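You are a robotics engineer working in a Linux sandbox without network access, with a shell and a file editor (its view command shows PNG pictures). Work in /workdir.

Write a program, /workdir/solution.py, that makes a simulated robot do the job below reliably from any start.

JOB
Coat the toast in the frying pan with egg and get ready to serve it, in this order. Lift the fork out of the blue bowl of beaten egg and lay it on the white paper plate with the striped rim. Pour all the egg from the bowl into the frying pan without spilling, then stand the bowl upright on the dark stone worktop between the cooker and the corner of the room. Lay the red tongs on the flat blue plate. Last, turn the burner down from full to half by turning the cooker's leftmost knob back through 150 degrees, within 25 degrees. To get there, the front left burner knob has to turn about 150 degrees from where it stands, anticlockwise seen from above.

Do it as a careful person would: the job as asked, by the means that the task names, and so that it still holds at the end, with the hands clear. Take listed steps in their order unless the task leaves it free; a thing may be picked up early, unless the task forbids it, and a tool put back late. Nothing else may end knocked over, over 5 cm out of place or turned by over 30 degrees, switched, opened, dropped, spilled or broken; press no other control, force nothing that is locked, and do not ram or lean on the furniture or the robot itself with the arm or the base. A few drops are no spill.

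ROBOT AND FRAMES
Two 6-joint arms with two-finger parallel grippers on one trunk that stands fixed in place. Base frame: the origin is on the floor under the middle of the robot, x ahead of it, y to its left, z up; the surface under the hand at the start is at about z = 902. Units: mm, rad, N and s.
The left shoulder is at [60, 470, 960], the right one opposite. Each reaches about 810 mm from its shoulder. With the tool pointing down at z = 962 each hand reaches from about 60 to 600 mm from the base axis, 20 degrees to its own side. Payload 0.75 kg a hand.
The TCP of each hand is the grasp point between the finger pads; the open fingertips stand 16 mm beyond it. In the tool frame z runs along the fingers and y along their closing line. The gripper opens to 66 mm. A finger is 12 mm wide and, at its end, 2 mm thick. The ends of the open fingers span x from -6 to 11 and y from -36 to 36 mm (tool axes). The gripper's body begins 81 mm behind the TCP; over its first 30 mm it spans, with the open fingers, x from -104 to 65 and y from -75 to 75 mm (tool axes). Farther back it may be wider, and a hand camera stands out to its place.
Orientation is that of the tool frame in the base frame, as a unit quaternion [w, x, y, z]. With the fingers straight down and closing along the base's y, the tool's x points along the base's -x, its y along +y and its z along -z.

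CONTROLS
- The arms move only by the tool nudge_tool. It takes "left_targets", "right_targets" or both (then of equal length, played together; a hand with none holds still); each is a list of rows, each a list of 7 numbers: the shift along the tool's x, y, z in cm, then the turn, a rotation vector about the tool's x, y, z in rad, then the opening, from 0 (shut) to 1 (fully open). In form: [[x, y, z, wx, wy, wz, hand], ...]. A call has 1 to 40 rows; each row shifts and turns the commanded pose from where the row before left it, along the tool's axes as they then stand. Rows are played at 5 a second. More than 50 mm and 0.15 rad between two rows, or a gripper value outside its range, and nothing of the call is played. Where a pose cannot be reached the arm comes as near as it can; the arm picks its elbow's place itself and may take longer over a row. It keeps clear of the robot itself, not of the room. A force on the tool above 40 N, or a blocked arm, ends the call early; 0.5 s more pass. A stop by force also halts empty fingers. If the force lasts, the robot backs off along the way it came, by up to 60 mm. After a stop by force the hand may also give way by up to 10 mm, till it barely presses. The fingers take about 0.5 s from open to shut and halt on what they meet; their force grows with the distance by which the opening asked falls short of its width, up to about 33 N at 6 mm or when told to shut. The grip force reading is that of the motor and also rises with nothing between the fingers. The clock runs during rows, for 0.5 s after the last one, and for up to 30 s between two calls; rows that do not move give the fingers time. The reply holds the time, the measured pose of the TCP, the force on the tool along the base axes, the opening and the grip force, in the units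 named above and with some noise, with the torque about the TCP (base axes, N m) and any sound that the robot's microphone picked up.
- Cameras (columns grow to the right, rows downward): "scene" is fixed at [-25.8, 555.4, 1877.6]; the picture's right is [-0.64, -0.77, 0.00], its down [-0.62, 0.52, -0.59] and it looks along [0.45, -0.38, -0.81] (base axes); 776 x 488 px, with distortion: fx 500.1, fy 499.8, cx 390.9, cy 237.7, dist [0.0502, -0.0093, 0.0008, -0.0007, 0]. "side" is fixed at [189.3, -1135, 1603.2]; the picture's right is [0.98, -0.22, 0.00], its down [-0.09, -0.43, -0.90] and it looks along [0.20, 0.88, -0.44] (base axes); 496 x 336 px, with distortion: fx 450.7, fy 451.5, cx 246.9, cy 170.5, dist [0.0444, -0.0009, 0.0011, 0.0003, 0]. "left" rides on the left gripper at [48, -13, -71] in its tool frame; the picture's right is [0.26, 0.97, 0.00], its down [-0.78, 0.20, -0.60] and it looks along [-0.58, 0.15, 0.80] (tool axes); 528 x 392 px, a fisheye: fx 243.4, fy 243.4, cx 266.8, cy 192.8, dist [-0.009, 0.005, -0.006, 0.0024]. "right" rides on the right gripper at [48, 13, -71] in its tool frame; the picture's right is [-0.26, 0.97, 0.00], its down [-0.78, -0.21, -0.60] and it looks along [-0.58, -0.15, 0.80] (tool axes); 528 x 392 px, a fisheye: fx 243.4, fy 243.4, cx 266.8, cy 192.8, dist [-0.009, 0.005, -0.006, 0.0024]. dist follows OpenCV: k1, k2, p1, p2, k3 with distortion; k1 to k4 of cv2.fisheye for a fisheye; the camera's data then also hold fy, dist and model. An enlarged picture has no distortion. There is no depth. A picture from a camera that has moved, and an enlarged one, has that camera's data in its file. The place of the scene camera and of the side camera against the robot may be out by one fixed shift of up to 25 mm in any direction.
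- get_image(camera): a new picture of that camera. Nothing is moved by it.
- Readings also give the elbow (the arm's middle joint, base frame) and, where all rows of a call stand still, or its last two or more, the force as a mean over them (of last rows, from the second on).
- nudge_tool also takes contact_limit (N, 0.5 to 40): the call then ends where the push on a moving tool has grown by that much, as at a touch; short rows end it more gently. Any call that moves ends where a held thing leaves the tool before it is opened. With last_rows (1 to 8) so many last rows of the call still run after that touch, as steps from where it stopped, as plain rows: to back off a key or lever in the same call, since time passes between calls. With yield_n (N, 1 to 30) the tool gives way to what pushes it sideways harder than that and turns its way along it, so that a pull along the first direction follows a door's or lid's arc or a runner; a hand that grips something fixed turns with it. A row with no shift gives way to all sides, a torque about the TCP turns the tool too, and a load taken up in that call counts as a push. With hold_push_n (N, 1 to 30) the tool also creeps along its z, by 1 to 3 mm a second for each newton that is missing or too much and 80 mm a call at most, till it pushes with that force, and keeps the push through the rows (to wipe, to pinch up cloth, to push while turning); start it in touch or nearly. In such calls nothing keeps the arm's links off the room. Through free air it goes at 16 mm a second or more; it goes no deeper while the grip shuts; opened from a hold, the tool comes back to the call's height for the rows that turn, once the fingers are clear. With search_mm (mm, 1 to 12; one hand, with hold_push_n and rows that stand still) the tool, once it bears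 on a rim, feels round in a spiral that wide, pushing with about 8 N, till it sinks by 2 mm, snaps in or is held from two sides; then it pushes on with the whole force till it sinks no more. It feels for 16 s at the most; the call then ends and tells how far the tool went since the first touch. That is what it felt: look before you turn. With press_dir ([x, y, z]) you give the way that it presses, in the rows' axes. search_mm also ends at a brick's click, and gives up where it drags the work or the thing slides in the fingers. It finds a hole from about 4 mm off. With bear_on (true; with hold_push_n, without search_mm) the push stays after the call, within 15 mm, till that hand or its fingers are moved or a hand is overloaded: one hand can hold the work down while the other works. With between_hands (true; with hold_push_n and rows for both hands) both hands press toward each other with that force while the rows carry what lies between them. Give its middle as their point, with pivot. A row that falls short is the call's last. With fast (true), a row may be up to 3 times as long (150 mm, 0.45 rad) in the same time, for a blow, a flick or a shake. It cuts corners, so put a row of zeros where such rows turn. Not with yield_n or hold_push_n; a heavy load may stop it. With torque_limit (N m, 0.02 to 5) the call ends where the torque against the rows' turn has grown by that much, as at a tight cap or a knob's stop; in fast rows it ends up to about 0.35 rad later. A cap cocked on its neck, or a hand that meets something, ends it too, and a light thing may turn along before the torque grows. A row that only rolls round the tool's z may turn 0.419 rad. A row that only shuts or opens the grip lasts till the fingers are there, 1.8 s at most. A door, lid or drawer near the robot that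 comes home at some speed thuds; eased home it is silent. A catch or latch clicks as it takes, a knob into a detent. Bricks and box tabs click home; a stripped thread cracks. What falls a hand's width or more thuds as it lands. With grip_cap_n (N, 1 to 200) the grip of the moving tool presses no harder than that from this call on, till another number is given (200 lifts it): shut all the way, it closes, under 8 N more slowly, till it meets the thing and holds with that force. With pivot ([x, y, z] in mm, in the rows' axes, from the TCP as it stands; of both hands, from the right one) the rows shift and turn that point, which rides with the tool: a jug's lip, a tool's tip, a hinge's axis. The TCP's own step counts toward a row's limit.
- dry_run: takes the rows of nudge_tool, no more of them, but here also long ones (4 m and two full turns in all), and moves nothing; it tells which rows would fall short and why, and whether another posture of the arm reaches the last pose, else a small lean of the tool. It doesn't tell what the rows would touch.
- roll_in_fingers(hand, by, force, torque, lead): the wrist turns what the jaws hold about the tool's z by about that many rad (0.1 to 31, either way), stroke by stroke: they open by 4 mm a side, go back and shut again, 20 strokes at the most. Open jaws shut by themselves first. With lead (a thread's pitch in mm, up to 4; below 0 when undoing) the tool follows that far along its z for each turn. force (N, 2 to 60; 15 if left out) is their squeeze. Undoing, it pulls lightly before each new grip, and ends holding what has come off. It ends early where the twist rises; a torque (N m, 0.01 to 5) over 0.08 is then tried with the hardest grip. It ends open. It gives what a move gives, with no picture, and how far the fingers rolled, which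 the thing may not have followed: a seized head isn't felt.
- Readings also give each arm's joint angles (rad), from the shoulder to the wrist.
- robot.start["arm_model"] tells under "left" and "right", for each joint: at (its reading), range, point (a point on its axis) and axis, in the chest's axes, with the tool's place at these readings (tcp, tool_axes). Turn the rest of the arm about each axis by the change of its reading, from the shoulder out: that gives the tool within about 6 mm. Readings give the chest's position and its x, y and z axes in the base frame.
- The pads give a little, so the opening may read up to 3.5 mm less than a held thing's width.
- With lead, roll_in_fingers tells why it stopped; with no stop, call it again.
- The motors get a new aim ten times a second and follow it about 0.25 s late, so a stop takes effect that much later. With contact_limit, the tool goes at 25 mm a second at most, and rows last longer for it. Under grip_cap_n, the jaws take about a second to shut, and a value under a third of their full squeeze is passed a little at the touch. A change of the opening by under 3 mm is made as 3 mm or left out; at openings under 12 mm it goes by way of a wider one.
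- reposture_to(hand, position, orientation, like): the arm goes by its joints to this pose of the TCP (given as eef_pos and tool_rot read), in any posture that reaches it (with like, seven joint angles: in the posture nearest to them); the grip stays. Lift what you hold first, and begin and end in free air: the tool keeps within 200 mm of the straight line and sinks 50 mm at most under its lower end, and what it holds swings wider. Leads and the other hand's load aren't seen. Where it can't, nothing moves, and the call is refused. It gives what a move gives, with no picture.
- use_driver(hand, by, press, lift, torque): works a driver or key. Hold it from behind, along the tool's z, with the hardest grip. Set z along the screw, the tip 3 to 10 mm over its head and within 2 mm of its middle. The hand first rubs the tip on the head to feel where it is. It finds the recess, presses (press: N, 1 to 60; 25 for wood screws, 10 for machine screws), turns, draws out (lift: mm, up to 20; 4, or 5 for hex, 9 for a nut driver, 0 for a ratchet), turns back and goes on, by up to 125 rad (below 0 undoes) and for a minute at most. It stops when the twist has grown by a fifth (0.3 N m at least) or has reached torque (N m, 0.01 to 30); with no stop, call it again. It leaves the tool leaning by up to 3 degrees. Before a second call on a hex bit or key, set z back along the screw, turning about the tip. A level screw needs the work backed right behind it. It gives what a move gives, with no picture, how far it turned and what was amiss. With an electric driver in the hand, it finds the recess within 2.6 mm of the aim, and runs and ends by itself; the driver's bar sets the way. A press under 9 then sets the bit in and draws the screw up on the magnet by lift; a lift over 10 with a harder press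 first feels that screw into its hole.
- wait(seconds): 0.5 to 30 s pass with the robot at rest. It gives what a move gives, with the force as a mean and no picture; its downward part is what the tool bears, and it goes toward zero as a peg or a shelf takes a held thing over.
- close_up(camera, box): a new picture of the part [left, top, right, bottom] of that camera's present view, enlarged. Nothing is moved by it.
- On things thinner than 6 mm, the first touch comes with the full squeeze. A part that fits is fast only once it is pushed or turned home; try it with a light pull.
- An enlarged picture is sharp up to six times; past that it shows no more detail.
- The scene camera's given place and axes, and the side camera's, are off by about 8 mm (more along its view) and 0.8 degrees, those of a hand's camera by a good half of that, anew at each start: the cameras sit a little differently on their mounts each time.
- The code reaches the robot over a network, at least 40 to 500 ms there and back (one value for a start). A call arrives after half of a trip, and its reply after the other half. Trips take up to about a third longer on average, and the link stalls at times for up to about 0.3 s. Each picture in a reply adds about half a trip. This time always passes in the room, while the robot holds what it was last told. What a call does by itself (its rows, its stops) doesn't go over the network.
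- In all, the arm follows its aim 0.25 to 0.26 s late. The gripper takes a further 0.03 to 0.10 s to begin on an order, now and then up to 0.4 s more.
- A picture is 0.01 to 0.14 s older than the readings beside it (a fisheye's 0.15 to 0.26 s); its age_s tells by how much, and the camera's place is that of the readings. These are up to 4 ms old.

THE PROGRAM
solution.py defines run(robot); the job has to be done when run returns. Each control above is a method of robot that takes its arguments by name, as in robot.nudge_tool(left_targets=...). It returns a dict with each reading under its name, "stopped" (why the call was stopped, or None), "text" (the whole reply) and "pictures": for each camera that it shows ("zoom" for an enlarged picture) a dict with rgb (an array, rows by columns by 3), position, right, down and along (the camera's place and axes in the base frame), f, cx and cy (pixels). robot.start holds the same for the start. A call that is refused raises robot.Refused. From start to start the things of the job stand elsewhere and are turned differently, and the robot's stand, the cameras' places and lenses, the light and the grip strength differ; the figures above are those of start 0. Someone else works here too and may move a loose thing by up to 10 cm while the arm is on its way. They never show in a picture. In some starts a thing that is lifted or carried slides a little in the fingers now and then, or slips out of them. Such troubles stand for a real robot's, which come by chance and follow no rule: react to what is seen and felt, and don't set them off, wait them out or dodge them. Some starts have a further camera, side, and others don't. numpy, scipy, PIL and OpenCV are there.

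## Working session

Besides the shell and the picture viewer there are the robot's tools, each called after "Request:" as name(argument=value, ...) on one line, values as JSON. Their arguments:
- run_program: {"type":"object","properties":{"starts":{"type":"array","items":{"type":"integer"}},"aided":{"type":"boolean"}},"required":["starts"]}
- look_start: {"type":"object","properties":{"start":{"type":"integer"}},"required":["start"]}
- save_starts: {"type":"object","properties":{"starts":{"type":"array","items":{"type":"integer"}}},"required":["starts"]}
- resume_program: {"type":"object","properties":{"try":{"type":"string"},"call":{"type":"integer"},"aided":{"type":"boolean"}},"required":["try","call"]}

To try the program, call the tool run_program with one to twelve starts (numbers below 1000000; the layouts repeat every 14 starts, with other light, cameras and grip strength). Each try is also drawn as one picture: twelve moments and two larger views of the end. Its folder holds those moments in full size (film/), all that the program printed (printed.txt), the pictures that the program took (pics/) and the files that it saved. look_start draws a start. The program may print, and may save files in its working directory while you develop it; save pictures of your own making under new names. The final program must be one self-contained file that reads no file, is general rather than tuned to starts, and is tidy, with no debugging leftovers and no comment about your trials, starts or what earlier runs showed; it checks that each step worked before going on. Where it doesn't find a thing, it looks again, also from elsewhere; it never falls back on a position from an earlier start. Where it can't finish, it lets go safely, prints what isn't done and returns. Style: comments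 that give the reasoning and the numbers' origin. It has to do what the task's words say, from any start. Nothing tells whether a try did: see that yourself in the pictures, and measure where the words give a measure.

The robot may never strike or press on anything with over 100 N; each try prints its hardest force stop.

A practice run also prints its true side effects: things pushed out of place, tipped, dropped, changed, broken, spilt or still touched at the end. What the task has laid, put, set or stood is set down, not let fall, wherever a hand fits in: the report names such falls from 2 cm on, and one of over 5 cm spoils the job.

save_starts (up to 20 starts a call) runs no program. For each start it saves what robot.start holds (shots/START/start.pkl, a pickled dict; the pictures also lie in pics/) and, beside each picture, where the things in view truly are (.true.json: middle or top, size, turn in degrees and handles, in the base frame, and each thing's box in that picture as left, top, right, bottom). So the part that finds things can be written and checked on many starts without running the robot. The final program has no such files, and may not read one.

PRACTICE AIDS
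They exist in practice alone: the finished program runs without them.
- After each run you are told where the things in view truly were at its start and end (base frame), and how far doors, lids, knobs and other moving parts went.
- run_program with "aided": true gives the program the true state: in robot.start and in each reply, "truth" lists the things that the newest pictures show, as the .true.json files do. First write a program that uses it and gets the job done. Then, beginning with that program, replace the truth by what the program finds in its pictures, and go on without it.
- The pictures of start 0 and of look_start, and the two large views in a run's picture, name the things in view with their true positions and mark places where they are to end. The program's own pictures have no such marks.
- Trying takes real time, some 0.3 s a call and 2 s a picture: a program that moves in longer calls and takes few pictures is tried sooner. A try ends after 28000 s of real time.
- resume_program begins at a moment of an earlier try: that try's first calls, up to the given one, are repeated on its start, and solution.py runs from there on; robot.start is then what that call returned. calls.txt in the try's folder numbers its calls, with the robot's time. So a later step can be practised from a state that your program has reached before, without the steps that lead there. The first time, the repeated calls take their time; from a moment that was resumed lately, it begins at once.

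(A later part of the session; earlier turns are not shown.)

```bash
cd /workdir; cat dev/p3_see.py
```

```text
# ---------------------------------------------------------------- finding things

def plane_grid(centre, half, step, axes=np.eye(3)):
    """A square grid of points round centre in the plane of the first two axes; rows go along the first."""
    s = np.arange(-half, half + step / 2, step)
    return centre + s[:, None, None] * axes[:, 0] + s[None, :, None] * axes[:, 1]


def mean_under(image, kernel, least=0.5):
    """At each cell, the mean of the seen cells under the kernel; NaN where less than a share of them is seen."""
    kernel = (kernel / kernel.sum()).astype(np.float32)
    seen = cv2.filter2D(np.isfinite(image).astype(np.float32), -1, kernel, borderType=cv2.BORDER_CONSTANT)
    total = cv2.filter2D(np.nan_to_num(image).astype(np.float32), -1, kernel, borderType=cv2.BORDER_CONSTANT)
    return np.where(seen > least, total / np.maximum(seen, 1e-3), np.nan)


def ring_kernel(inner, outer, step):
    r = norm(plane_grid(np.zeros(3), step * np.ceil(outer / step), step), axis=2)
    return (r >= inner) & (r <= outer)


def best_cell(score, grid):
    score = np.nan_to_num(score, nan=-9)
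    cell = np.unravel_index(score.argmax(), score.shape)
    return score[cell], grid[cell]


def edge_rays(view, layer, points, outward, reach, least, in_sight=1.0):
    """For each point, the ray to where the layer falls most steeply within reach along outward; NaN if nowhere.

    Also tells at which points the given share of that stretch is in sight.
    """
    offsets = np.linspace(-reach - 2, reach + 2, int(4 * reach) + 9)  # half-millimetre steps
    profile = view.sample(points[:, None] + offsets[:, None] * outward[:, None], layer)
    fall = ndimage.gaussian_filter1d(np.nan_to_num(profile[:, :-4] - profile[:, 4:]), 1.0, axis=1)
    k = np.clip(fall.argmax(1), 1, fall.shape[1] - 2)
    before, peak, after = (fall[np.arange(len(k)), k + d] for d in (-1, 0, 1))
    shift = offsets[k + 2] + 0.25 * np.clip((before - after) / np.minimum(before - 2 * peak + after, -1e-9), -1, 1)
    seen = np.isfinite(profile).mean(1) >= in_sight
    rays = unit(points + shift[:, None] * outward - view.C)
    return np.where((seen & (peak > least))[:, None], rays, np.nan), seen


def fit_ring(view, layer, centre, radius, least=0.03, give=15.0, far_side=False):
    """Fit a level round rim to the edges in a picture; its height may stray by about give.

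    Returns its centre, the share of the rim that is in sight, and the share of that which lies on an edge.
    """
    outward, first = level(np.arange(0, 2 * np.pi, rad(2))), centre

    def miss(c):
        return norm(view.C + rays * ((c[2] - view.C[2]) / rays[:, 2:]) - c, axis=1) - radius

    for reach in (14, 8, 4, 3):
        points = centre + radius * outward
        rays, seen = edge_rays(view, layer, points, outward, reach, least)
        if far_side:  # on the near side the wall shows below the rim and makes the outline
            seen &= (unit(view.C - points) * outward).sum(1) < 0.1
        rays = rays[seen & np.isfinite(rays[:, 0])]
        if len(rays) < 20:
            return centre, seen.mean(), 0.0
        centre = least_squares(lambda c: np.r_[np.arcsinh(miss(c) / (reach / 6)), (c - first) / [100, 100, give]],
                               centre, loss="cauchy").x
    return centre, seen.mean(), (np.abs(miss(centre)) < 1.5).sum() / seen.sum()


# Sizes as the hand cameras measure them; heights are above the worktop.
BOWL_R, BOWL_H, EAR_R, EAR_SPREAD = 95.0, 57.0, 120.0, rad(22)
PAPER_R, PAPER_H = 84.0, 12.0
PLATE_R, PLATE_H = 100.0, 18.0
PAN_R, PAN_H, TOAST_H = 124.0, 53.0, 18.0
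# The middle line of the pan's handle: distances from the pan's middle, and heights. It is 30 wide and 20 thick.
HANDLE = ([PAN_R, 180, 215, 250, 290], [46, 57, 67, 70, 63])
FORK_H, TONGS_H = 22.0, 15.0
# Half the fork's width along its length, from the end of the handle to the tines.
FORK_SHAPE = ([-68, -60, -36, -10, 10, 15, 30, 68], [4, 7, 5.5, 3.7, 2.7, 3.3, 10.5, 10])


class Thing(SimpleNamespace):
    """What was seen of a thing: its place (at), how well it matched (score) and whatever else its finder tells."""


def search_grid(near, span, size, z, step):
    """A level grid that holds a thing of the given size anywhere within span of near, and where it may lie."""
    grid = plane_grid(at_height(near, z), step * np.ceil((span + size) / step), step)
    return grid, np.where(norm(grid[..., :2] - near[:2], axis=2) <= span, 0.0, np.nan)


def bowl_roughly(view, top, near, span):
    """The middle of the bowl's blue rim to some 5 mm, even from so near that the fingers hide half of it; or None."""
    grid, allowed = search_grid(near, span, 120, top + BOWL_H, 4)
    blue = view.sample(grid, "blue").clip(0, 0.2)
    score = mean_under(blue, ring_kernel(84, 93, 4), 0.4) - mean_under(blue, ring_kernel(100, 116, 4), 0.3)
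    score, centre = best_cell(score + allowed, grid)
    return centre if score > 0.05 else None


def find_bowl(view, top, near, span):
    """The bowl; at is the rim's middle, ears the heading of the line through its two ears."""
    centre = bowl_roughly(view, top, near, span)
    if centre is None:
        return None
    centre, in_sight, on_edge = fit_ring(view, "b-r", centre, BOWL_R, far_side=True)
    if in_sight < 0.25 or on_edge < 0.4 or abs(centre[2] - top - BOWL_H) > 30:  # the ears take a quarter of the rim
        return None
    angles = np.arange(0, 2 * np.pi, rad(2))
    outward = level(angles)
    beyond = view.sample(centre - [0, 0, 4] + outward[:, None] * np.arange(102, 109)[:, None], "blue")
    vote = np.nan_to_num(beyond.clip(0.02, 0.1).mean(1) - 0.06)
    vote[(unit(view.C - centre - BOWL_R * outward) * outward).sum(1) > 0.3] = 0  # the wall shows there
    on_ear = np.clip(1 + (EAR_SPREAD - np.abs(wrap(angles[:90, None] - angles, np.pi))) / rad(5), 0, 2) - 1
    return Thing(at=centre, score=in_sight * on_edge / norm(view.C - centre), ears=angles[(on_ear @ vote).argmax()])


def find_paper_plate(view, top, near, span):
    """The paper plate: white in the middle, striped round it, dark beyond."""
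    grid, allowed = search_grid(near, span, 105, top + PAPER_H, 2)
    white = view.sample(grid, "white")
    stripes = np.abs(white - mean_under(white, np.ones((7, 7))))
    score = mean_under(white, ring_kernel(0, 55, 2), 0.25) - mean_under(white, ring_kernel(92, 104, 2), 0.25)
    score = np.minimum(score, 6 * mean_under(stripes, ring_kernel(68, 78, 2), 0.25))
    score, centre = best_cell(score + allowed, grid)
    if score < 0.25:
        return None
    centre, in_sight, on_edge = fit_ring(view, "light", centre, PAPER_R, give=6)
    if in_sight < 0.25 or on_edge < 0.6:
        return None
    return Thing(at=centre, score=in_sight * on_edge / norm(view.C - centre))


def find_butter(view, plate):
    """The pale yellow pat of butter on the paper plate; offset is from the plate's middle."""
    grid, allowed = search_grid(plate.at, 45, 14, plate.at[2] - 4, 2)
    yellow = mean_under(view.sample(grid, "yellow"), ring_kernel(0, 11, 2)) + allowed
    score, centre = best_cell(yellow - np.nanmedian(np.r_[yellow.ravel(), 0]), grid)
    return Thing(offset=centre - plate.at, score=unit(view.C - centre)[2]) if score > 0.02 else None


def find_blue_plate(view, top, near, span):
    grid, allowed = search_grid(near, span, 125, top + PLATE_H, 4)
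    blue = view.sample(grid, "blue").clip(0, 0.15)
    score = mean_under(blue, ring_kernel(50, 96, 4), 0.3) - mean_under(blue, ring_kernel(104, 122, 4), 0.25)
    score, centre = best_cell(score + allowed, grid)
    if score < 0.06:
        return None
    centre, in_sight, on_edge = fit_ring(view, "b-r", centre, PLATE_R, give=6)
    if in_sight < 0.2 or on_edge < 0.7 or abs(centre[2] - top - PLATE_H) > 20:  # the bowl's rim is 40 mm higher
        return None
    return Thing(at=centre, score=in_sight * on_edge / norm(view.C - centre))


def find_pan(view, top, near, span):
    """The pan by its rim's light edge, sought round the golden toast and, as egg may hide that, round near."""
    grid, allowed = search_grid(near, span, 110, top + TOAST_H, 4)
    golden = view.sample(grid, "golden").clip(0, 0.15) * (view.sample(grid, "light") > 0.3)
    score = mean_under(golden, ring_kernel(0, 50, 4), 0.6) - 2 * mean_under(golden, ring_kernel(78, 104, 4), 0.4)
    rims = []
    for middle in best_cell(score + allowed, grid)[1], near:
        grid, allowed = search_grid(middle, 50, 135, top + PAN_H, 2)
        light = np.log(view.sample(grid, "light").clip(0, 0.4) + 0.04)
        rim, beyond, wall = (mean_under(light, ring_kernel(r, r + 4, 2), 0.4) for r in (119, 126, 108))
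        rims.append(best_cell(np.minimum(rim - beyond, 2 * (rim - wall) + 0.1) + allowed, grid))
    contrast, centre = max(rims, key=lambda rim: rim[0])
    centre, in_sight, on_edge = fit_ring(view, "light", centre, PAN_R, least=0.01, give=4)
    if in_sight < 0.4 or contrast * on_edge < 0.13 or abs(centre[2] - top - PAN_H) > 20:
        return None
    return Thing(at=centre, score=in_sight * on_edge / norm(view.C - centre))


def handle_line(pan, headings, along):
    """Points on the middle line of the pan's handle, were it at these headings."""
    rise = np.interp(along, *HANDLE) - PAN_H
    return pan.at + level(np.asarray(headings))[..., None, :] * along[:, None] + UP * rise[:, None]


def find_handle(views, pan, before=None):
    """The heading of the pan's handle, a bar that is redder than both its flanks; near the one before, if given."""
    angles = np.arange(0, 2 * np.pi, rad(0.5))
    line, aside = handle_line(pan, angles, np.arange(140, 280, 4.0)) + 4 * UP, level(angles + np.pi / 2)[:, None]
    total, seen = 0, 0
    for view in views:
        left, middle, right = (view.sample(line + s * aside, "b-r") for s in (-24, 0, 24))
        ridge = np.clip((np.minimum(left, right) - middle) / 0.12, -1, 1)
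        total, seen = total + np.nan_to_num(ridge), seen + np.isfinite(ridge)
    wood = ndimage.gaussian_filter1d((total / np.maximum(seen, 1)).mean(1), 4, mode="wrap")
    if before:
        wood[np.abs(wrap(angles - before.yaw)) > rad(40)] = 0
    find_handle.debug = wood  #DEV
    return Thing(yaw=angles[wood.argmax()], score=wood.max()) if wood.max() > 0.3 else None


def match_outline(image, grid, allowed, step, length, distance_outside, yaw=None):
    """The place and heading at which a shape best covers the image's high values and has low ones round it.

    Hidden parts count for nothing until they make up over a third of the shape. With yaw, only headings within
    11 degrees of it are tried.
    """
    u, v = plane_grid(np.zeros(3), step * np.ceil(length / step), step)[..., :2].transpose(2, 0, 1)
    seen, image = np.isfinite(image).astype(np.float32), np.nan_to_num(image).astype(np.float32)

    def mean(weights):
        total, share = (cv2.filter2D(layer, -1, (weights / weights.sum()).astype(np.float32),
                                     borderType=cv2.BORDER_CONSTANT) for layer in (image, seen))
        return total / np.maximum(share, 0.65)

    def at_heading(a):
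        d = distance_outside(u * np.cos(a) + v * np.sin(a), v * np.cos(a) - u * np.sin(a))
        inside, flank = np.clip(0.5 - d / step, 0, 1), np.clip(3 - np.abs(d - 4), 0, 1)
        return (*best_cell(mean(inside) - mean(flank) + allowed, grid), a)

    headings = rad(np.arange(0, 360, 4)) if yaw is None else yaw + rad(np.arange(-8, 9, 4))
    rough = max(map(at_heading, headings), key=lambda m: m[0])
    return max(map(at_heading, rough[2] + rad(np.arange(-3, 4))), key=lambda m: m[0])


def unlike_egg(view, grid, bowl):
    """From 0 to 1, how little each cell looks like the egg in the bowl."""
    yellow = view.sample(grid, "yellow")
    egg = np.nanpercentile(np.r_[yellow[level_gap(grid, bowl.at) < 55], 0], 70)
    odd = np.clip(1.6 - 2 * yellow / max(egg, 0.1), 0, 1)
    odd[view.sample(grid, "white") > 0.72] *= 0.35  # a lamp's streak has the fork's shape, but is bright all over
    return odd


def like_steel(view, grid, paper):
    """From 0 to 1, how much fine detail each cell has: steel mirrors any shade, but never an even one."""
    light = view.sample(grid, "r+g")  # without blue, the butter is as light as the plate
    light[np.abs(level_gap(grid, paper.at) - 79) < 20] = np.nan  # the stripes, and the plate's edge
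    filled = np.nan_to_num(np.where(np.isnan(light), mean_under(light, np.ones((15, 15)), 0.02), light))
    ground = cv2.medianBlur((filled.clip(0, 1) * 255).astype(np.uint8), 45) / 255  # twice the fork's greatest width
    detail = np.abs(ndimage.gaussian_filter(filled, 0.7) - ndimage.gaussian_filter(filled, 2.5))
    odd = np.clip(detail / (0.03 + 0.04 * ground), 0, 1)
    # Closing fills the fork between its edges; the blur above has widened it by 3 mm.
    odd = cv2.morphologyEx(odd, cv2.MORPH_CLOSE, ring_kernel(0, 5, 1).astype(np.uint8))
    return np.where(np.isnan(light), np.nan, cv2.erode(odd, ring_kernel(0, 3, 1).astype(np.uint8)))


def find_fork(view, room, near, span, yaw=None):
    """The fork by its outline: in the egg, where both its ends are sunk, or on any even ground."""
    grid, allowed = search_grid(near, span, 80, near[2], 1)
    if level_gap(near, room.bowl.at) < 40 and span < 80:
        odd, first, last, least = unlike_egg(view, grid, room.bowl), -34, 44, 0.5
    else:
        on_paper = level_gap(near, room.paper.at) + span < 110  # nothing else has detail there, unlike on the stone
        odd, first, last, least = like_steel(view, grid, room.paper), -66, 64, 0.27 if on_paper else 0.45
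    odd[view.sample(grid, "blue") > 0.12] = np.nan

    def outside(u, v):
        return np.where((u < first) | (u > last), 99, np.abs(v) - np.interp(u, *FORK_SHAPE))

    step = 1 if span < 50 else 2
    score, centre, yaw = match_outline(odd[::step, ::step], grid[::step, ::step], allowed[::step, ::step], step,
                                       last + 12, outside, yaw)
    find_fork.debug = score, centre, yaw  #DEV
    return Thing(at=centre, score=score, yaw=yaw) if score > least else None


def find_tongs(view, room, near, span, yaw=None):
    """The tongs as a red V; at is the middle of its axis, yaw the heading of its tips."""
    grid, allowed = search_grid(near, span, 160, near[2], 2)
    red = (view.sample(grid, "red") / 0.25).clip(0, 1)

    def outside(u, v):  # the legs spread by 0.107 mm a mm, and are bare steel from 36 to 81
        leg = np.abs(np.abs(v) - 20 - 0.107 * u) - 3
        return np.where((np.abs(u) > 150) | (np.abs(u - 58) < 17), 99, np.maximum.reduce(
            [leg, np.abs(u) - 136, 22 - np.abs(u - 58)]))

    score, centre, yaw = match_outline(red, grid, allowed, 2, 150, outside, yaw)
    find_tongs.debug = score, centre, yaw  #DEV
    return Thing(at=centre, score=score, yaw=yaw) if score > 0.35 else None


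def egg_share(view, pose, inner, outer):
    """The share of yellow on what is seen of a ring at this pose; NaN if too little of it is seen."""
    grid = plane_grid(np.zeros(3), outer, 2.0)
    yellow = view.sample(placed(pose, grid), "yellow")[ring_kernel(inner, outer, 2.0)]
    seen = np.isfinite(yellow)
    return (yellow[seen] > 0.15).mean() if seen.mean() > 0.1 else np.nan


# The bowl's own frame: origin in the middle of its rim, z up, x towards the grip. Its rim is turned down outside.
BOWL_RINGS = (91, 0), (BOWL_R, -10), (78, -BOWL_H)


def seat_of_bowl(view, grip):
    """The tool's pose in the held bowl's frame, by the rim's outline in the holding hand's picture; or None.

    The bowl can turn about the fingertips in any way, but shift only a little.
    """
    outward, pin = level(np.arange(0, 2 * np.pi, rad(3))), grip[0]
    rings = np.array([r * outward + z * UP for r, z in BOWL_RINGS[:2]])
    x, spread = np.zeros(6), np.array([1, 1, 2, 0.2, 0.2, 0.2])

    def bowl(x):
        return compose(compose(view.tool, invert(grip)), (pin + x[:3] - turn(x[3:]) @ pin, turn(x[3:])))

    def miss(x):
        to_point = placed(bowl(x), outline) - view.C
        return ((to_point - rays * norm(to_point, axis=1)[:, None]) * across).sum(1)

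    for reach in (30, 16, 8, 4):
        sight = unit(placed(bowl(x), rings) - view.C)
        across = unit(np.cross(np.cross(UP, outward) @ bowl(x)[1].T, -sight[0]))
        across *= np.sign((across * (outward @ bowl(x)[1].T)).sum(1))[:, None]
        outline = rings[(sight * across).sum(2).argmax(0), np.arange(len(outward))]  # the outer of the two rings
        rays, seen = edge_rays(view, "deep blue", placed(bowl(x), outline), across, reach, 0.03, in_sight=0.5)
        good = np.isfinite(rays[:, 0])
        if good.sum() < 20:
            return None
        outline, rays, across = outline[good], rays[good], across[good]
        x = least_squares(lambda x: np.r_[np.arcsinh(miss(x) / (reach / 4)), x / spread], x, x_scale=spread,
                          loss="cauchy").x
    seat_of_bowl.debug = x[:3], np.degrees(x[3:]), (np.abs(miss(x)) < 1.5).sum(), seen.sum()  #DEV
    # An ear takes up to a third of the arc in sight.
    return compose(invert(bowl(x)), view.tool) if (np.abs(miss(x)) < 1.5).sum() > 0.55 * seen.sum() else None


# The knob's own frame: origin where its axis meets the sloping panel, x up the slope, z out of the panel.
# The marks round it, measured in close-ups: the lamp, the dot of the burner's sign, "HI", "2" and "5".
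PANEL = Ry(rad(-25))
MARKS = np.array([[-37.6, -42.1, 1], [38.9, 21.3, 0], [26.8, -22.7, 0], [-17.4, 29.4, 0], [-33.7, -6.7, 0]])
LAMP_H, BAR_H = -39.0, 30.0  # the lamp above the worktop; the top of the knob's bar above the panel


def find_lamp(view, top, near, span):
    """The cooker's red lamp, 10 mm wide, which glows between the two left knobs while a burner is on."""
    grid, allowed = search_grid(near, span, 20, top + LAMP_H, 2)
    glow = view.sample(grid, "red").clip(0, 0.06) / 0.06 * view.sample(grid, "light").clip(0, 0.6) / 0.6
    round_it = cv2.dilate(np.nan_to_num(glow), ring_kernel(11, 16, 2).astype(np.uint8))
    score, centre = best_cell(mean_under(glow, ring_kernel(0, 4.5, 2)) - round_it + allowed, grid)
    return Thing(at=centre, score=score) if score > 0.45 else None


def find_knob(view, near):
    """The leftmost knob by the marks round it: its frame (at, axes) and the angle of its white pointer."""
    x, spread = np.zeros(6), np.array([30, 30, 15, 0.02, 0.02, 0.1])

    def miss(x):
        to_mark = near + x[:3] + MARKS @ (turn(x[3:]) @ PANEL).T - view.C
        return to_mark - rays * norm(to_mark, axis=1)[:, None]

    for reach in (7, 4, 3):
        at, axes, rays = near + x[:3], turn(x[3:]) @ PANEL, []
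        for mark in MARKS:
            grid = plane_grid(at + axes @ mark, reach + 8, 0.25, axes)
            white = view.sample(grid, "white")
            white = np.nan_to_num(white, nan=np.nanmin(np.r_[white.ravel(), 1]))
            blob = ndimage.gaussian_filter(white, 10) - ndimage.gaussian_filter(white, 20)
            rays.append(unit(best_cell(blob[32:-32, 32:-32], grid[32:-32, 32:-32])[1] - view.C))
        x = least_squares(lambda x: np.r_[miss(x).ravel() / (reach / 8), x / spread], x, x_scale=spread,
                          loss="cauchy").x
    find_knob.debug=(miss(x)@axes,x)  #DEV
    if (norm(miss(x), axis=1) < 1.0).sum() < 4:
        return None
    at, axes = near + x[:3], turn(x[3:]) @ PANEL
    angles = np.arange(0, 2 * np.pi, rad(1))
    line = level(angles)[:, None] * np.arange(10, 18.0)[:, None] + BAR_H * UP  # the pointer runs from 8 to 19 mm
    left, middle, right = (view.sample(at + (line + s * level(angles + np.pi / 2)[:, None]) @ axes.T, "white")
                           for s in (3, 0, -3))
    stroke = np.nan_to_num(middle - np.maximum(left, right))
    stroke = ndimage.gaussian_filter1d(np.median(stroke, axis=1), 3, mode="wrap")
    if stroke.max() < 0.1:
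        return None
    return Thing(at=at, axes=axes, pointer=angles[stroke.argmax()], score=stroke.max())
```

```bash
cd /workdir; cat dev/p5_move.py dev/p2_arm.py dev/p0_dev.py
```

```text
# ---------------------------------------------------------------- getting about and looking

def travel(arm, room, goal, gap=35.0, **pace):
    """Go to a pose, lifting on the way as far as it takes for the hand and its load to pass over everything."""
    stops, path, lifts = [arm.pose, goal], [], []
    if arm.chain.way_margin(*stops) == -np.inf:  # the last joint has to go the long way round
        if arm.held:
            raise Failed("the wrist can't get there without tipping its load")
        stops.insert(1, arm.chain.forward(np.mean([arm.chain.readings(*pose) for pose in stops], axis=0))[:2])
    for a, b in zip(stops, stops[1:]):
        n = int(max(apart(a, b) / [29, 0.115])) + 1  # about a row at the usual pace
        path += [between(a, b, k / n) for k in range(n + 1)]
    for k, pose in enumerate(path):
        points = np.vstack([hand_points(arm, pose), finger_points(pose, arm.opening)])
        if arm.held:
            points = np.vstack([points, placed(compose(pose, invert(arm.held.grip)), arm.held.points)])
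        back = np.array([-lack(room.from_wall(points), 10), 0, 0])
        path[k] = pose[0] + back, pose[1]
        lifts.append(max(0.0, room.rise(points + back, gap)))
    path = [drawn_in(arm, raised(pose, lift)) for pose, lift in zip(path, ndimage.maximum_filter1d(lifts, 3))]
    arm.move(path + [goal], **pace)


def drawn_in(arm, pose):
    """The pose, drawn in level towards the shoulder where the arm would be within 20 mm of straight."""
    w = pose[0] - HAND * pose[1][:, 2] - arm.chain.shoulder
    excess = norm(w[:2]) - np.sqrt(max((UPPER_LEN + FOREARM - 20) ** 2 - w[2] ** 2, 1e4))
    return pose[0] - max(0.0, excess) * unit(at_height(w, 0)), pose[1]


# The left hand's round (the right one's is its mirror image): place above the surface, and yaw, lean and the
# lean's heading in degrees. It stays 200 mm up, and turns and leans every way so that each joint's error shows.
ROUND = [((330, 130, 230), (0, 0, 0)), ((400, 90, 230), (-20, 20, -20)), ((470, 60, 210), (-40, 35, -40)),
         ((440, 170, 220), (-10, 40, -85)), ((450, 260, 210), (-60, 0, 0)), ((460, 270, 200), (0, 0, 0)),
         ((450, 300, 220), (55, 10, 0)), ((480, 330, 190), (-10, 40, -10)), ((440, 430, 220), (10, 35, 70)),
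         ((480, 520, 210), (10, 10, 10)), ((380, 400, 250), (0, 0, 0))]
ROUND_SHIFTS = [(0, 0, 0), (-30, 20, 20), (-15, -20, 40)]
GAZE = unit([-0.31, 0.0, 0.95])  # in the tool's axes: where the camera sees most beside and between the fingers


def look_round(arm, room, shift):
    views, m = [], -arm.chain.mirror
    for (x, y, z), (yaw, lean, lean_to) in ROUND:
        place = np.array([x, m * y, room.top + z]) + shift
        arm.move([(place, tool_down(m * rad(yaw), rad(lean), m * rad(lean_to)))], speed=200, spin=0.7)
        views.append(arm.look())
    return views


def get_bearings(arm, room):
    """Calibrate an arm on a round of pictures, and on further rounds if too few points of the room fit."""
    views = []
    for shift in ROUND_SHIFTS:
        views += look_round(arm, room, shift)
        fitting = calibrate(arm.chain, views)
        SAY(arm.side, fitting, np.degrees(arm.chain.errors[:6]).round(2).tolist(), arm.chain.errors[6:9])  #DEV
        if (fitting >= 12).sum() >= 8 and np.abs(arm.chain.errors[:6]).max() < rad(12):
            return views
        arm.chain.adopt(np.zeros(12))
        for view in views:
            view.place()
    raise Failed(f"the {arm.side} camera's pictures don't fit together")


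def best_of(sightings):
    return max(filter(None, sightings), key=lambda thing: thing.score, default=None)


def first_sight(arm, room, views, name, find):
    """The best sighting of a thing in the pictures of a round; further rounds are added until there is one."""
    fresh = views
    for shift in ROUND_SHIFTS[1:] + [None]:
        thing = best_of(map(find, fresh))
        if thing:
            SAY(name, thing)  #DEV
            return thing
        if shift:
            fresh = look_round(arm, room, shift)
            views += fresh
    raise Failed(f"the {name} is not to be seen")


def viewpoint(arm, target, distance, aside=0.0, lean=0.0):
    """A pose that shows the target from a distance, facing aside from straight out; it leans as the reach asks."""
    facing = heading(target - arm.chain.shoulder) + aside
    camera = np.array([48.0, 13 * arm.chain.mirror, -71.0])
    for lean in np.arange(lean, rad(70), rad(5)):
        R = tool_down(facing, lean, facing)
        pose = target - R @ (camera + distance * GAZE), R
        if arm.chain.margin(*pose) > 35:
            break
    return drawn_in(arm, pose)


def look_for(arm, room, name, find, near, distance):
    """Find a thing again near where it was: from straight on, from both sides, and at last on a whole round."""
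    arm.opening = FULL_OPEN
    for farther, aside in (0, 0.0), (0, 0.0), (60, 0.6), (60, -0.6), (0, 0.0):
        travel(arm, room, viewpoint(arm, near, distance + farther, aside))
        thing = find(arm.look(), near)
        SAY(name, thing)  #DEV
        if thing and level_gap(thing.at, near) < 40:  # farther off it was seen from the side, and less exactly
            return thing
        if thing:
            near = thing.at
        elif aside < 0:
            near = first_sight(arm, room, [], name, lambda view: find(view, near)).at
    raise Failed(f"the {name} is not to be seen")


def look_at_knob(arm, room):
    """See the knob along its axis, or from beside that where glare or the pan's handle hides its marks."""
    arm.opening = FULL_OPEN
    # The knobs are on the cooker's front, a hand's length nearer than the pan's rim.
    near = room.knob.at if room.knob else at_height(room.pan.at - [PAN_R + 120, -50, 0], room.top - 20)
    for facing, shift in (0, 0), (0, 0), (-35, 0), (35, 0), (0, 120), (0, -120), (-60, 0):
        aside = rad(facing) - heading(near - arm.chain.shoulder)
        travel(arm, room, viewpoint(arm, near + [0, shift, 0], 260, aside, rad(7)))
        view = arm.look()
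        lamp = find_lamp(view, room.top, near, 40 + 200 * (room.knob is None))
        near = lamp.at - PANEL @ MARKS[0] if lamp and not room.knob else near
        knob = find_knob(view, near)
        SAY('knob', lamp, knob and (knob.at, np.degrees(knob.pointer), knob.score), norm(find_knob.debug[0], axis=1))  #DEV
        if knob:
            room.knob, room.handle = knob, find_handle([view], room.pan, room.handle) or room.handle
            return
    raise Failed("the knob is not to be seen")


def park(arm, room):
    arm.opening = FULL_OPEN
    travel(arm, room, (arm.chain.shoulder * [0, 0.8, 0] + [300, 0, room.top + 230], DOWN))


# ---------------------------------------------------------------- the arms

FULL_OPEN = 66.0
STILL = [0.0] * 6


class Arm:
    """Moves one hand by true poses and keeps track of the pose that it was last told."""

    def __init__(self, robot, side):
        self.robot, self.side = robot, side
        self.chain = Chain(side, robot.start["arm_model"][side], robot.start["chest position"])
        self.reply = robot.start
        self.told = self.read
        self.goal = self.pose
        self.opening = FULL_OPEN
        self.held = None  # what the fingers hold: its points, the tool's pose in its frame, where it was taken
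        self.way = np.zeros(6, int)  # 1 where a joint's reading last went up
        self.lag = np.zeros((2, 6))  # by that way and by joint

    @property
    def read(self):
        w, x, y, z = self.reply[self.side + "_tool_rot"]
        return np.array(self.reply[self.side + "_eef_pos"], float), Rotation.from_quat([x, y, z, w]).as_matrix()

    @property
    def pose(self):
        return self.chain.true_pose(*self.read)

    @property
    def width(self):
        return self.reply[self.side + "_width"]

    @property
    def load(self):
        """The pose of the held thing."""
        return compose(self.pose, invert(self.held.grip))

    def play(self, rows, **options):
        self.reply = self.robot.nudge_tool(**{self.side + "_targets": rows}, **options)
        return self.reply["stopped"]

    def follow(self, poses, speed=150.0, spin=0.6, rest=1, free=True, **options):
        """Go through true poses in straight lines, at mm/s and rad/s. Returns why it was stopped, or None.

        Friction makes each joint stop short, by an amount that depends on which way it last turned. That lag is
        added to its aim, and learned anew from every move that is free of contact.
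        """
        start, told, rows = self.pose, self.told, []
        turned_at, joints, hand = self.chain.inverse(*self.read), np.arange(6), self.opening / FULL_OPEN
        for pose in poses:
            n = int(np.ceil(5 * max(*apart(start, pose) / [speed, spin], 0.01)))
            for k in range(1, n + 1):
                q = self.chain.readings(*between(start, pose, k / n))
                moves = np.abs(q - turned_at) > 0.003
                self.way, turned_at = np.where(moves, q > turned_at, self.way), np.where(moves, q, turned_at)
                aim = self.chain.forward(q + self.lag[self.way, joints])[:2]
                shift, twist = told[1].T @ (aim[0] - told[0]), rotvec(told[1].T @ aim[1])
                parts = int(max(norm(shift) / 49, norm(twist) / 0.148)) + 1  # a row's limits
                for j in range(parts):
                    rows.append(np.r_[turn(-twist * j / parts) @ shift / parts / 10, twist / parts, hand])
                told = aim
            start = pose
        rows = [row.tolist() for row in rows] + [STILL + [hand]] * rest
        self.goal = poses[-1]
        for k in range(0, len(rows), 40):
            stopped = self.play(rows[k:k + 40], **options)
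            if stopped:
                LOG(self, rows, options)  #DEV
                self.told = self.read
                return stopped
        self.told = told
        LOG(self, rows, options, free)  #DEV
        if free:
            lag = self.chain.inverse(*told) - self.chain.inverse(*self.read)
            self.lag[self.way, joints] = np.clip(lag, -0.09, 0.09)
        return None

    def move(self, poses, **pace):
        """Follow poses through free air. Friction alone can read as a push, so a stop is given two more tries."""
        for _ in range(3):
            stopped = self.follow(poses, **pace)
            if stopped and self.held:  # if the load has left, the fingers need a moment to show it
                self.grip(0.0, rows=2)
            self.check_grip()
            if not stopped:
                return
            poses = poses[np.argmin([apart(self.pose, pose) @ [1, 200] for pose in poses]):]
        raise Failed(f"the {self.side} arm is held up: {stopped}")

    def settle(self, within=3.0):
        """Aim at the goal again until the TCP is within so many mm of it."""
        for _ in range(2):
            if norm(self.goal[0] - self.pose[0]) > within:
                self.move([self.goal], speed=60)

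    def grip(self, opening, rows=1):
        self.opening = opening
        self.play([STILL + [opening / FULL_OPEN]] * rows)
        LOG(self, [0] * rows, {})  #DEV

    def check_grip(self):
        if self.held and self.width < 1.0:  # the thinnest thing held, the bowl's wall, reads over 2
            last, self.held = self.load[0], None
            self.follow([raised(self.pose, 40)])  # clear of it before the fingers open
            raise Slipped(last)

    def look(self):
        reply = self.robot.get_image(camera=self.side)
        view = View(reply["pictures"][self.side], self.chain, self.read, self.width)
        view.truth = reply.get('truth'); KEEP(view, self.side)  #DEV
        return view
import re, pickle, time, traceback  #DEV
np.set_printoptions(precision=1,suppress=True,linewidth=200,legacy='1.25')  #DEV
_TR=[]  #DEV
def TRACE(*a):  #DEV
    _TR.append(' '.join(map(str,a)))  #DEV
KEPT=[]; MOVES=[]; NOTES={}; T0=time.time(); DRY=True; DROP=True  #DEV
def KEEP(view,side): KEPT.append(view); TRACE(f'   view {len(KEPT)-1} {side} wall={time.time()-T0:.0f}')  #DEV
def LOG(arm,rows,options,free=False):  #DEV
    r=arm.reply; p,R=arm.pose; F=np.array(r[arm.side+'_ft_force']); MOVES.append((arm.side,arm.chain.inverse(*arm.told),arm.chain.inverse(*arm.read),F,r[arm.side+'_wrist_torque'],len(rows),arm.way.copy(),free,arm.chain.readings(*arm.goal),bool(arm.held),r['t'],r['stopped']))  #DEV
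    TRACE(f"   t={r['t']:.1f} wall={time.time()-T0:.0f} {arm.side[0]} n={len(rows)} {options or ''} p={p.round(0)} off={(p-arm.goal[0]).round(1)} rot={np.degrees(rotvec(R@arm.goal[1].T))} m={arm.chain.margin(p,R):.0f} F={F.round(0)} w={arm.width} g={r[arm.side+'_gripper_force']}", r['stopped'] or '', *[f'{k}={v}' for k,v in r.items() if 'sound' in k or 'hear' in k or 'short' in k])  #DEV
def DUMP(**k): open('trace.txt','w').write('\n'.join(_TR)); pickle.dump(dict(views=[dict(v.__dict__,layers={},chain=v.chain and (v.chain.mirror,v.chain.errors)) for v in KEPT],moves=MOVES,notes=NOTES,**k),open('log.pkl','wb'))  #DEV
def SAY(*a): TRACE('  >',re.sub(r'(\.\d{3})\d+',r'\1',' '.join(map(str,a)).replace('Thing(at=array','(').replace('array','')))  #DEV
```

```bash
cd /workdir; cat dev/p4_plan.py
```

```text
# ---------------------------------------------------------------- planning round the things

def hand_points(arm, pose):
    """Points that outline the hand behind its fingers, and the forearm; the task's sizes, refined by pictures."""
    side = 13 * arm.chain.mirror
    own = np.vstack([box_points((-15, 6, 28), np.linspace(-76, 76, 9), (-78, -100)),  # the fingers' rail
                     box_points((45, 66), (side - 16, side + 16), (-70, -95)),  # the camera
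                     box_points((-110, -70), (-22, 22), (-98, -140)),  # the bracket opposite it
                     box_points((-35, 35), (-40, 40), (-135, -170, -215))])  # the wrist
    elbow, wrist = arm.chain.forward(arm.chain.readings(*pose))[2:]
    return np.vstack([placed(pose, own), np.linspace(wrist, elbow, 6) - 35 * UP])


def finger_points(pose, opening):
    """Points that outline both fingers, from the tips upwards."""
    sections = np.insert(FINGER, [2, 3], (FINGER[1:3] + FINGER[2:]) / 2, axis=0) + [0, opening / 2, 0]
    return placed(pose, np.concatenate([sections, sections * [1, -1, 1]], 1).reshape(-1, 3))


def lack(value, wanted):
    return max(0.0, wanted - value)


class Room:
    """The worktop's height and where each thing was last seen; None if it wasn't yet, or is in the hand."""

    def __init__(self):
        self.top = 902.0  # the task's figure; the true height is then measured by the rims
        self.bowl = self.paper = self.butter = self.plate = self.tongs = self.pan = self.handle = self.knob = None

    def posts(self):
        """Upright cylinders that hold what stands on the worktop: centres, radii, heights."""
        line = handle_line(self.pan, self.handle.yaw, np.linspace(PAN_R, 284, 14))
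        posts = [(self.pan.at, PAN_R, PAN_H)] + [(p, 17, p[2] - self.pan.at[2] + PAN_H + 11) for p in line]
        posts += [(plate.at, r, 38) for plate, r in ((self.paper, PAPER_R), (self.plate, PLATE_R)) if plate]
        if self.bowl:
            posts.append((self.bowl.at, BOWL_R, BOWL_H))
            posts += [(self.bowl.at + s * 85 * level(self.bowl.ears), EAR_R - 85, BOWL_H) for s in (-1, 1)]
        return (np.array(column) for column in zip(*posts))

    def rise(self, points, gap):
        """How far the points have to be raised to pass gap mm above and beside all that stands on the worktop."""
        centres, radii, heights = self.posts()
        over = level_gap(points[:, None], centres) < radii + gap
        return (self.top + (over * heights).max(1) + gap - points[:, 2]).max()

    def clearance(self, points, but=None):
        """The points' least distance from the things on the worktop, but for one, and from those along the wall."""
        centres, radii, heights = self.posts()
        distance = np.hypot((level_gap(points[:, None], centres) - radii).clip(0),
                            (points[:, 2:] - self.top - heights).clip(0))
        if but:
            distance = distance[:, level_gap(centres, but.at) > 0]
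        return min(distance.min(), self.from_wall(points))

    def from_wall(self, points):
        """How far the points stay in front of the tall things along the wall, which begin 430 mm behind the knob."""
        return self.knob.at[0] + 430 - points[:, 0].max() if self.knob else np.inf

    def comfort(self, arm, pose, lift=0.0):
        """A cost that grows as the hand nears things or the arm nears its limits, at this pose and lift mm above."""
        spare = min(arm.chain.margin(*pose), arm.chain.margin(*raised(pose, lift)))
        points = hand_points(arm, pose)
        gap = min(self.clearance(points), points[:, 2].min() - self.top)
        return np.inf if spare < 5 or gap < 10 else 2 * lack(spare, 40) + 2 * lack(gap, 30)


HOVER = 80.0  # above a grip: the fingertips then clear the bowl's rim by 30 mm


def lying(thing):
    return thing.at, Rz(thing.yaw)


def best_lay(arm, room, kind, grip, plate, now):
    """The cost and the pose of a long thing laid across a plate, at the heading that suits best from pose now."""
    at, best = at_height(plate.at, room.top + kind.height), (np.inf, None)
    for roll in rad([0, -15, 15]):  # rolled about its length it still lies down flat, and the arm reaches farther
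        for yaw in rad(np.arange(-180, 180, 15)):
            pose = compose(compose((at, Rz(yaw)), kind.on_plate), (np.zeros(3), turn([roll, 0, 0])))
            points, tool = placed(pose, kind.points), compose(pose, grip)
            cost = 100 * abs(roll) + 6 * abs(wrap(yaw - heading(now[1][:, 0])))
            if plate is room.paper and room.butter:  # the pat is 30 mm square, and soft
                cost += lack(level_gap(points, plate.at + room.butter.offset).min(), 27)
            if cost < best[0]:
                cost += 2 * lack(room.clearance(points, plate), 35) + room.comfort(arm, tool, 50)
                if cost < best[0] and arm.chain.way_margin(raised(compose(now, grip), 50), raised(tool, 50)) > -20:
                    best = cost, pose
    return best


def best_grip(arm, room, kind, thing, plate):
    """The tool's pose in a long thing's frame: closing across it, and leaned along it as far as the reach asks."""
    options = []
    for lean, flip, grip_at in box_points(rad([0, -12, 12, -24, 24, -36, 36]), (0, np.pi), kind.grips):
        R = tool_down(flip, lean)
        grip = np.array([grip_at, 0, 0]) - kind.depth * R[:, 2], R
        pose = compose(lying(thing), grip)
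        cost = 25 * abs(lean) + 3 * abs(arm.chain.readings(*pose)[5]) + 0.3 * abs(grip_at - kind.grips[0])
        cost += 3 * lack(room.clearance(finger_points(pose, kind.opening)[:8]), 10)  # the fingertips
        options.append((cost + room.comfort(arm, pose, HOVER), grip))
    best = np.inf, None
    for cost, grip in sorted(options, key=lambda o: o[0]):
        if cost < best[0]:
            best = min(best, (cost + best_lay(arm, room, kind, grip, plate, lying(thing))[0], grip),
                       key=lambda b: b[0])
    if best[0] == np.inf:
        raise Failed(f"the {kind.name} or the plate is out of reach")
    return best[1]


LIP_R, WALL_FLARE = 88.0, rad(9)
EAR_FREE = rad(42)  # from an ear's middle, for the fingers and for the stream: its 22 degrees and 30 mm of rim
LAST_TILT = rad(100)  # past 77 degrees the wall slopes down to the lip


BOWL_BODY = np.vstack([r * level(np.arange(0, 2 * np.pi, np.pi / 8)) + z * UP for r, z in BOWL_RINGS])


def bowl_points(ears):
    """The bowl's outline in its own frame, with its ears at this heading."""
    corners = ears + rad([-12, 12, 168, 192])
    return np.vstack([BOWL_BODY, EAR_R * level(corners) - 5 * UP, [[0, 0, -BOWL_H]]])


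def rim_grip(lean, flip):
    """The tool astride the wall, 12 mm below the rim, leaned along the wall so that the wrist can stay back."""
    return (np.array([LIP_R - 1, -3 * np.sin(lean), -12]),
            Ry(WALL_FLARE) @ turn([lean, 0, 0]) @ Rz(np.pi / 2 + flip) @ DOWN)


def pour_pose(arm, room, grip, points, pour, tilt):
    """The bowl's pose at a tilt, as low as it may be, and the height of its lip above the worktop.

    pour is the heading of the stream, the lip's place round the rim from the grip, and how far from the pan's
    middle towards the shoulder the stream lands.
    """
    towards, lip_at, short = pour
    home = unit(at_height(arm.chain.shoulder - room.pan.at, 0))
    # Egg starts to run at about 30 degrees; before that the bowl may stay nearer, where the arm reaches better.
    # The stream carries some 15 mm beyond the lip.
    lip = room.pan.at + home * (short + np.interp(tilt, rad([0, 22]), [55, 0])) - 15 * level(towards)
    tipped = turn(tilt * level(towards + np.pi / 2))
    bowl = at_height(lip, room.top) - tipped @ (LIP_R * level(towards)), tipped @ Rz(towards - lip_at)
    height = max(room.rise(placed(bowl, points), 24),
                 room.rise(hand_points(arm, compose(raised(bowl, 80), grip)) - 80 * UP, 30))
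    return raised(bowl, height), height


def pour_cost(arm, room, grip, pour):
    """Low where the arm has reach to spare and the egg falls a short way onto the middle of the toast."""
    spare, gap, fall, points = np.inf, np.inf, 0.0, BOWL_BODY
    for tilt in rad([22, 100, 0, 44, 66, 88]):
        bowl, height = pour_pose(arm, room, grip, points, pour, tilt)
        tool = compose(bowl, grip)
        spare = min(spare, arm.chain.margin(*tool))
        gap = min(gap, room.clearance(np.vstack([placed(bowl, points), hand_points(arm, tool)])))
        fall = max(fall, height - np.interp(tilt, rad([0, 22, 44, 100]), [200, 130, 105, 120]))
        if spare < 5 or gap < 10 or fall > 50:
            return np.inf
    return 2 * lack(spare, 40) + fall + 0.4 * pour[2]


def pours_for(arm, room, grip):
    """For each place of the lip round the rim, the best pour with this grip, as (cost, pour)."""
    best = []
    for lip_at in rad([-135, -120, -105, -90, -75, 75, 90, 105, 120, 135]):
        # The bowl stays on the pan's left or far side, so that the right camera sees the pan under it.
        rough = [(towards, lip_at, 45.0) for towards in rad(np.arange(-210, -14, 15))]
        cost, pour = min((pour_cost(arm, room, grip, pour), pour) for pour in rough)
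        if cost < np.inf:
            best.append(min((pour_cost(arm, room, grip, pour[:2] + (s,)), pour[:2] + (s,)) for s in (0, 15, 30, 45)))
    return best


def best_pour(arm, room, grip, ears, pours, bowl):
    """The cheapest of these pours that misses the ears and to which the bowl can be carried level from its pose."""
    best = np.inf, None
    for cost, pour in sorted(pours):
        if cost < best[0] and abs(wrap(pour[1] - ears, np.pi)) > EAR_FREE:
            start = pour_pose(arm, room, grip, BOWL_BODY, pour, 0.0)[0]
            spare, angle = arm.chain.way_margin(compose(bowl, grip), compose(start, grip)), apart(bowl, start)[1]
            if spare > 5 and angle < rad(120):
                best = min(best, (cost + 2 * lack(spare, 40) + 8 * angle, pour))
    return best


def best_rim_grip(arm, room):
    """Where round the rim and how to take the bowl so that it can be poured: (heading, grip)."""
    best = np.inf, None, None
    for lean in rad([-40, -30, 30, 40]):
        for flip in (0, np.pi):
            grip = rim_grip(lean, flip)
            bowl, room.bowl = room.bowl, None
            pours = pours_for(arm, room, grip)
            for yaw in rad(np.arange(-180, 180, 10)):
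                if abs(wrap(yaw - bowl.ears, np.pi)) > EAR_FREE:
                    pose, room.bowl = (bowl.at, Rz(yaw)), bowl
                    cost = room.comfort(arm, compose(pose, grip), HOVER) + 20 * abs(lean)
                    room.bowl = None
                    if cost < best[0]:
                        cost += best_pour(arm, room, grip, bowl.ears - yaw, pours, raised(pose, HOVER))[0]
                        best = min(best, (cost, yaw, grip), key=lambda b: b[0])
            room.bowl = bowl
    SAY('rim grip', best[0], best[1] is not None and np.degrees(best[1]), best[2] and best[2][0])  #DEV
    if best[0] == np.inf:
        raise Failed("no grip on the bowl reaches over the pan")
    return best[1:]


STONE_FROM, FOOT_R = 100.0, 78.0  # the stone begins so far left of the knob; the radius of the bowl's foot


def best_stand(arm, room):
    """The pose in which the held bowl is to stand on the worktop.

    The stone's front strip is free up to 350 mm behind the knob. The bowl's foot is kept 25 mm or more inside it.
    """
    best, now = (np.inf, None), arm.load
    for x, y, _ in box_points((190, 215, 240), np.arange(205, 480, 25), [0]):
        for yaw in rad(np.arange(-180, 180, 15)):
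            pose = at_height(room.knob.at + [x, y, 0], room.top + BOWL_H), Rz(yaw)
            angle = abs(wrap(yaw - heading(now[1][:, 0])))
            cost = 0.1 * np.hypot(x - 215, y - 230) + 8 * angle
            if cost < best[0] and angle < rad(120):
                gap, tool = room.clearance(placed(pose, arm.held.points)), compose(pose, arm.held.grip)
                if gap > 10 and arm.chain.way_margin(arm.pose, raised(tool, HOVER)) > 0:
                    cost += 2 * lack(gap, 35) + room.comfort(arm, tool, HOVER)
                    best = min(best, (cost, pose), key=lambda b: b[0])
    if best[0] == np.inf:
        raise Failed("no free place for the bowl is within reach")
    return best[1]


KNOB_OPENING = 34.0  # the bar is 15 mm thick


def best_turn(arm, room, by):
    """The tool's poses for turning the knob's bar by this angle, with the way in before and the way out after.

    The pan's handle may overhang the knob at the height of the fingers' rail. The tool then leans away from it
    and spins about its own axis, while its pads rock on the bar.
    """
    knob, best = room.knob, (np.inf, None)
    line = handle_line(room.pan, room.handle.yaw, np.arange(PAN_R, 290, 3.0))
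    handle = cKDTree(np.vstack([line + side * level(room.handle.yaw + np.pi / 2) for side in (-5, 5)]))
    angles = knob.pointer + np.linspace(0, by, int(abs(by) / rad(12)) + 2)
    for lean, lean_to, flip in box_points(rad([0, 8, 16, 20, 24, 28]), rad(np.arange(0, 360, 20)), (0, np.pi)):
        if 80 * lean > best[0] or (lean_to and not lean):
            continue
        # The pads meet the bar 7 mm below its top; the fingertips then stay 4 mm above the knob's round base.
        contact = knob.at + (BAR_H - 7) * knob.axes[:, 2]
        poses = [(contact - 9 * R[:, 2], R) for R in (knob.axes @ tool_down(a + flip, lean, lean_to) for a in angles)]
        way_in, way_out = ([(p - back * R[:, 2], R) for back in (25, 50, 100)] for p, R in (poses[0], poses[-1]))
        poses = way_in[::-1] + poses + way_out
        spare = min(arm.chain.margin(*pose) for pose in poses)
        points = [finger_points(pose, KNOB_OPENING) for pose in poses[:4] + poses[-4:]]
        points += [np.vstack([hand_points(arm, pose), finger_points(pose, 15)]) for pose in poses]
        gap = handle.query(np.vstack(points))[0].min() - 10
        if spare > 5 and gap > 0 and not arm.chain.passes_end(poses):
            cost = 80 * lean + 2 * lack(spare, 30) + 3 * lack(gap, 18)
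            if cost < best[0]: NOTES['turn'] = (cost, np.degrees(lean), np.degrees(lean_to), flip, spare, gap)  #DEV
            best = min(best, (cost, poses), key=lambda b: b[0])
    if best[0] == np.inf:
        raise Failed("the pan's handle is in the way of the knob")
    SAY('turn', np.degrees(by), np.array(NOTES['turn']))  #DEV
    return best[1]
```

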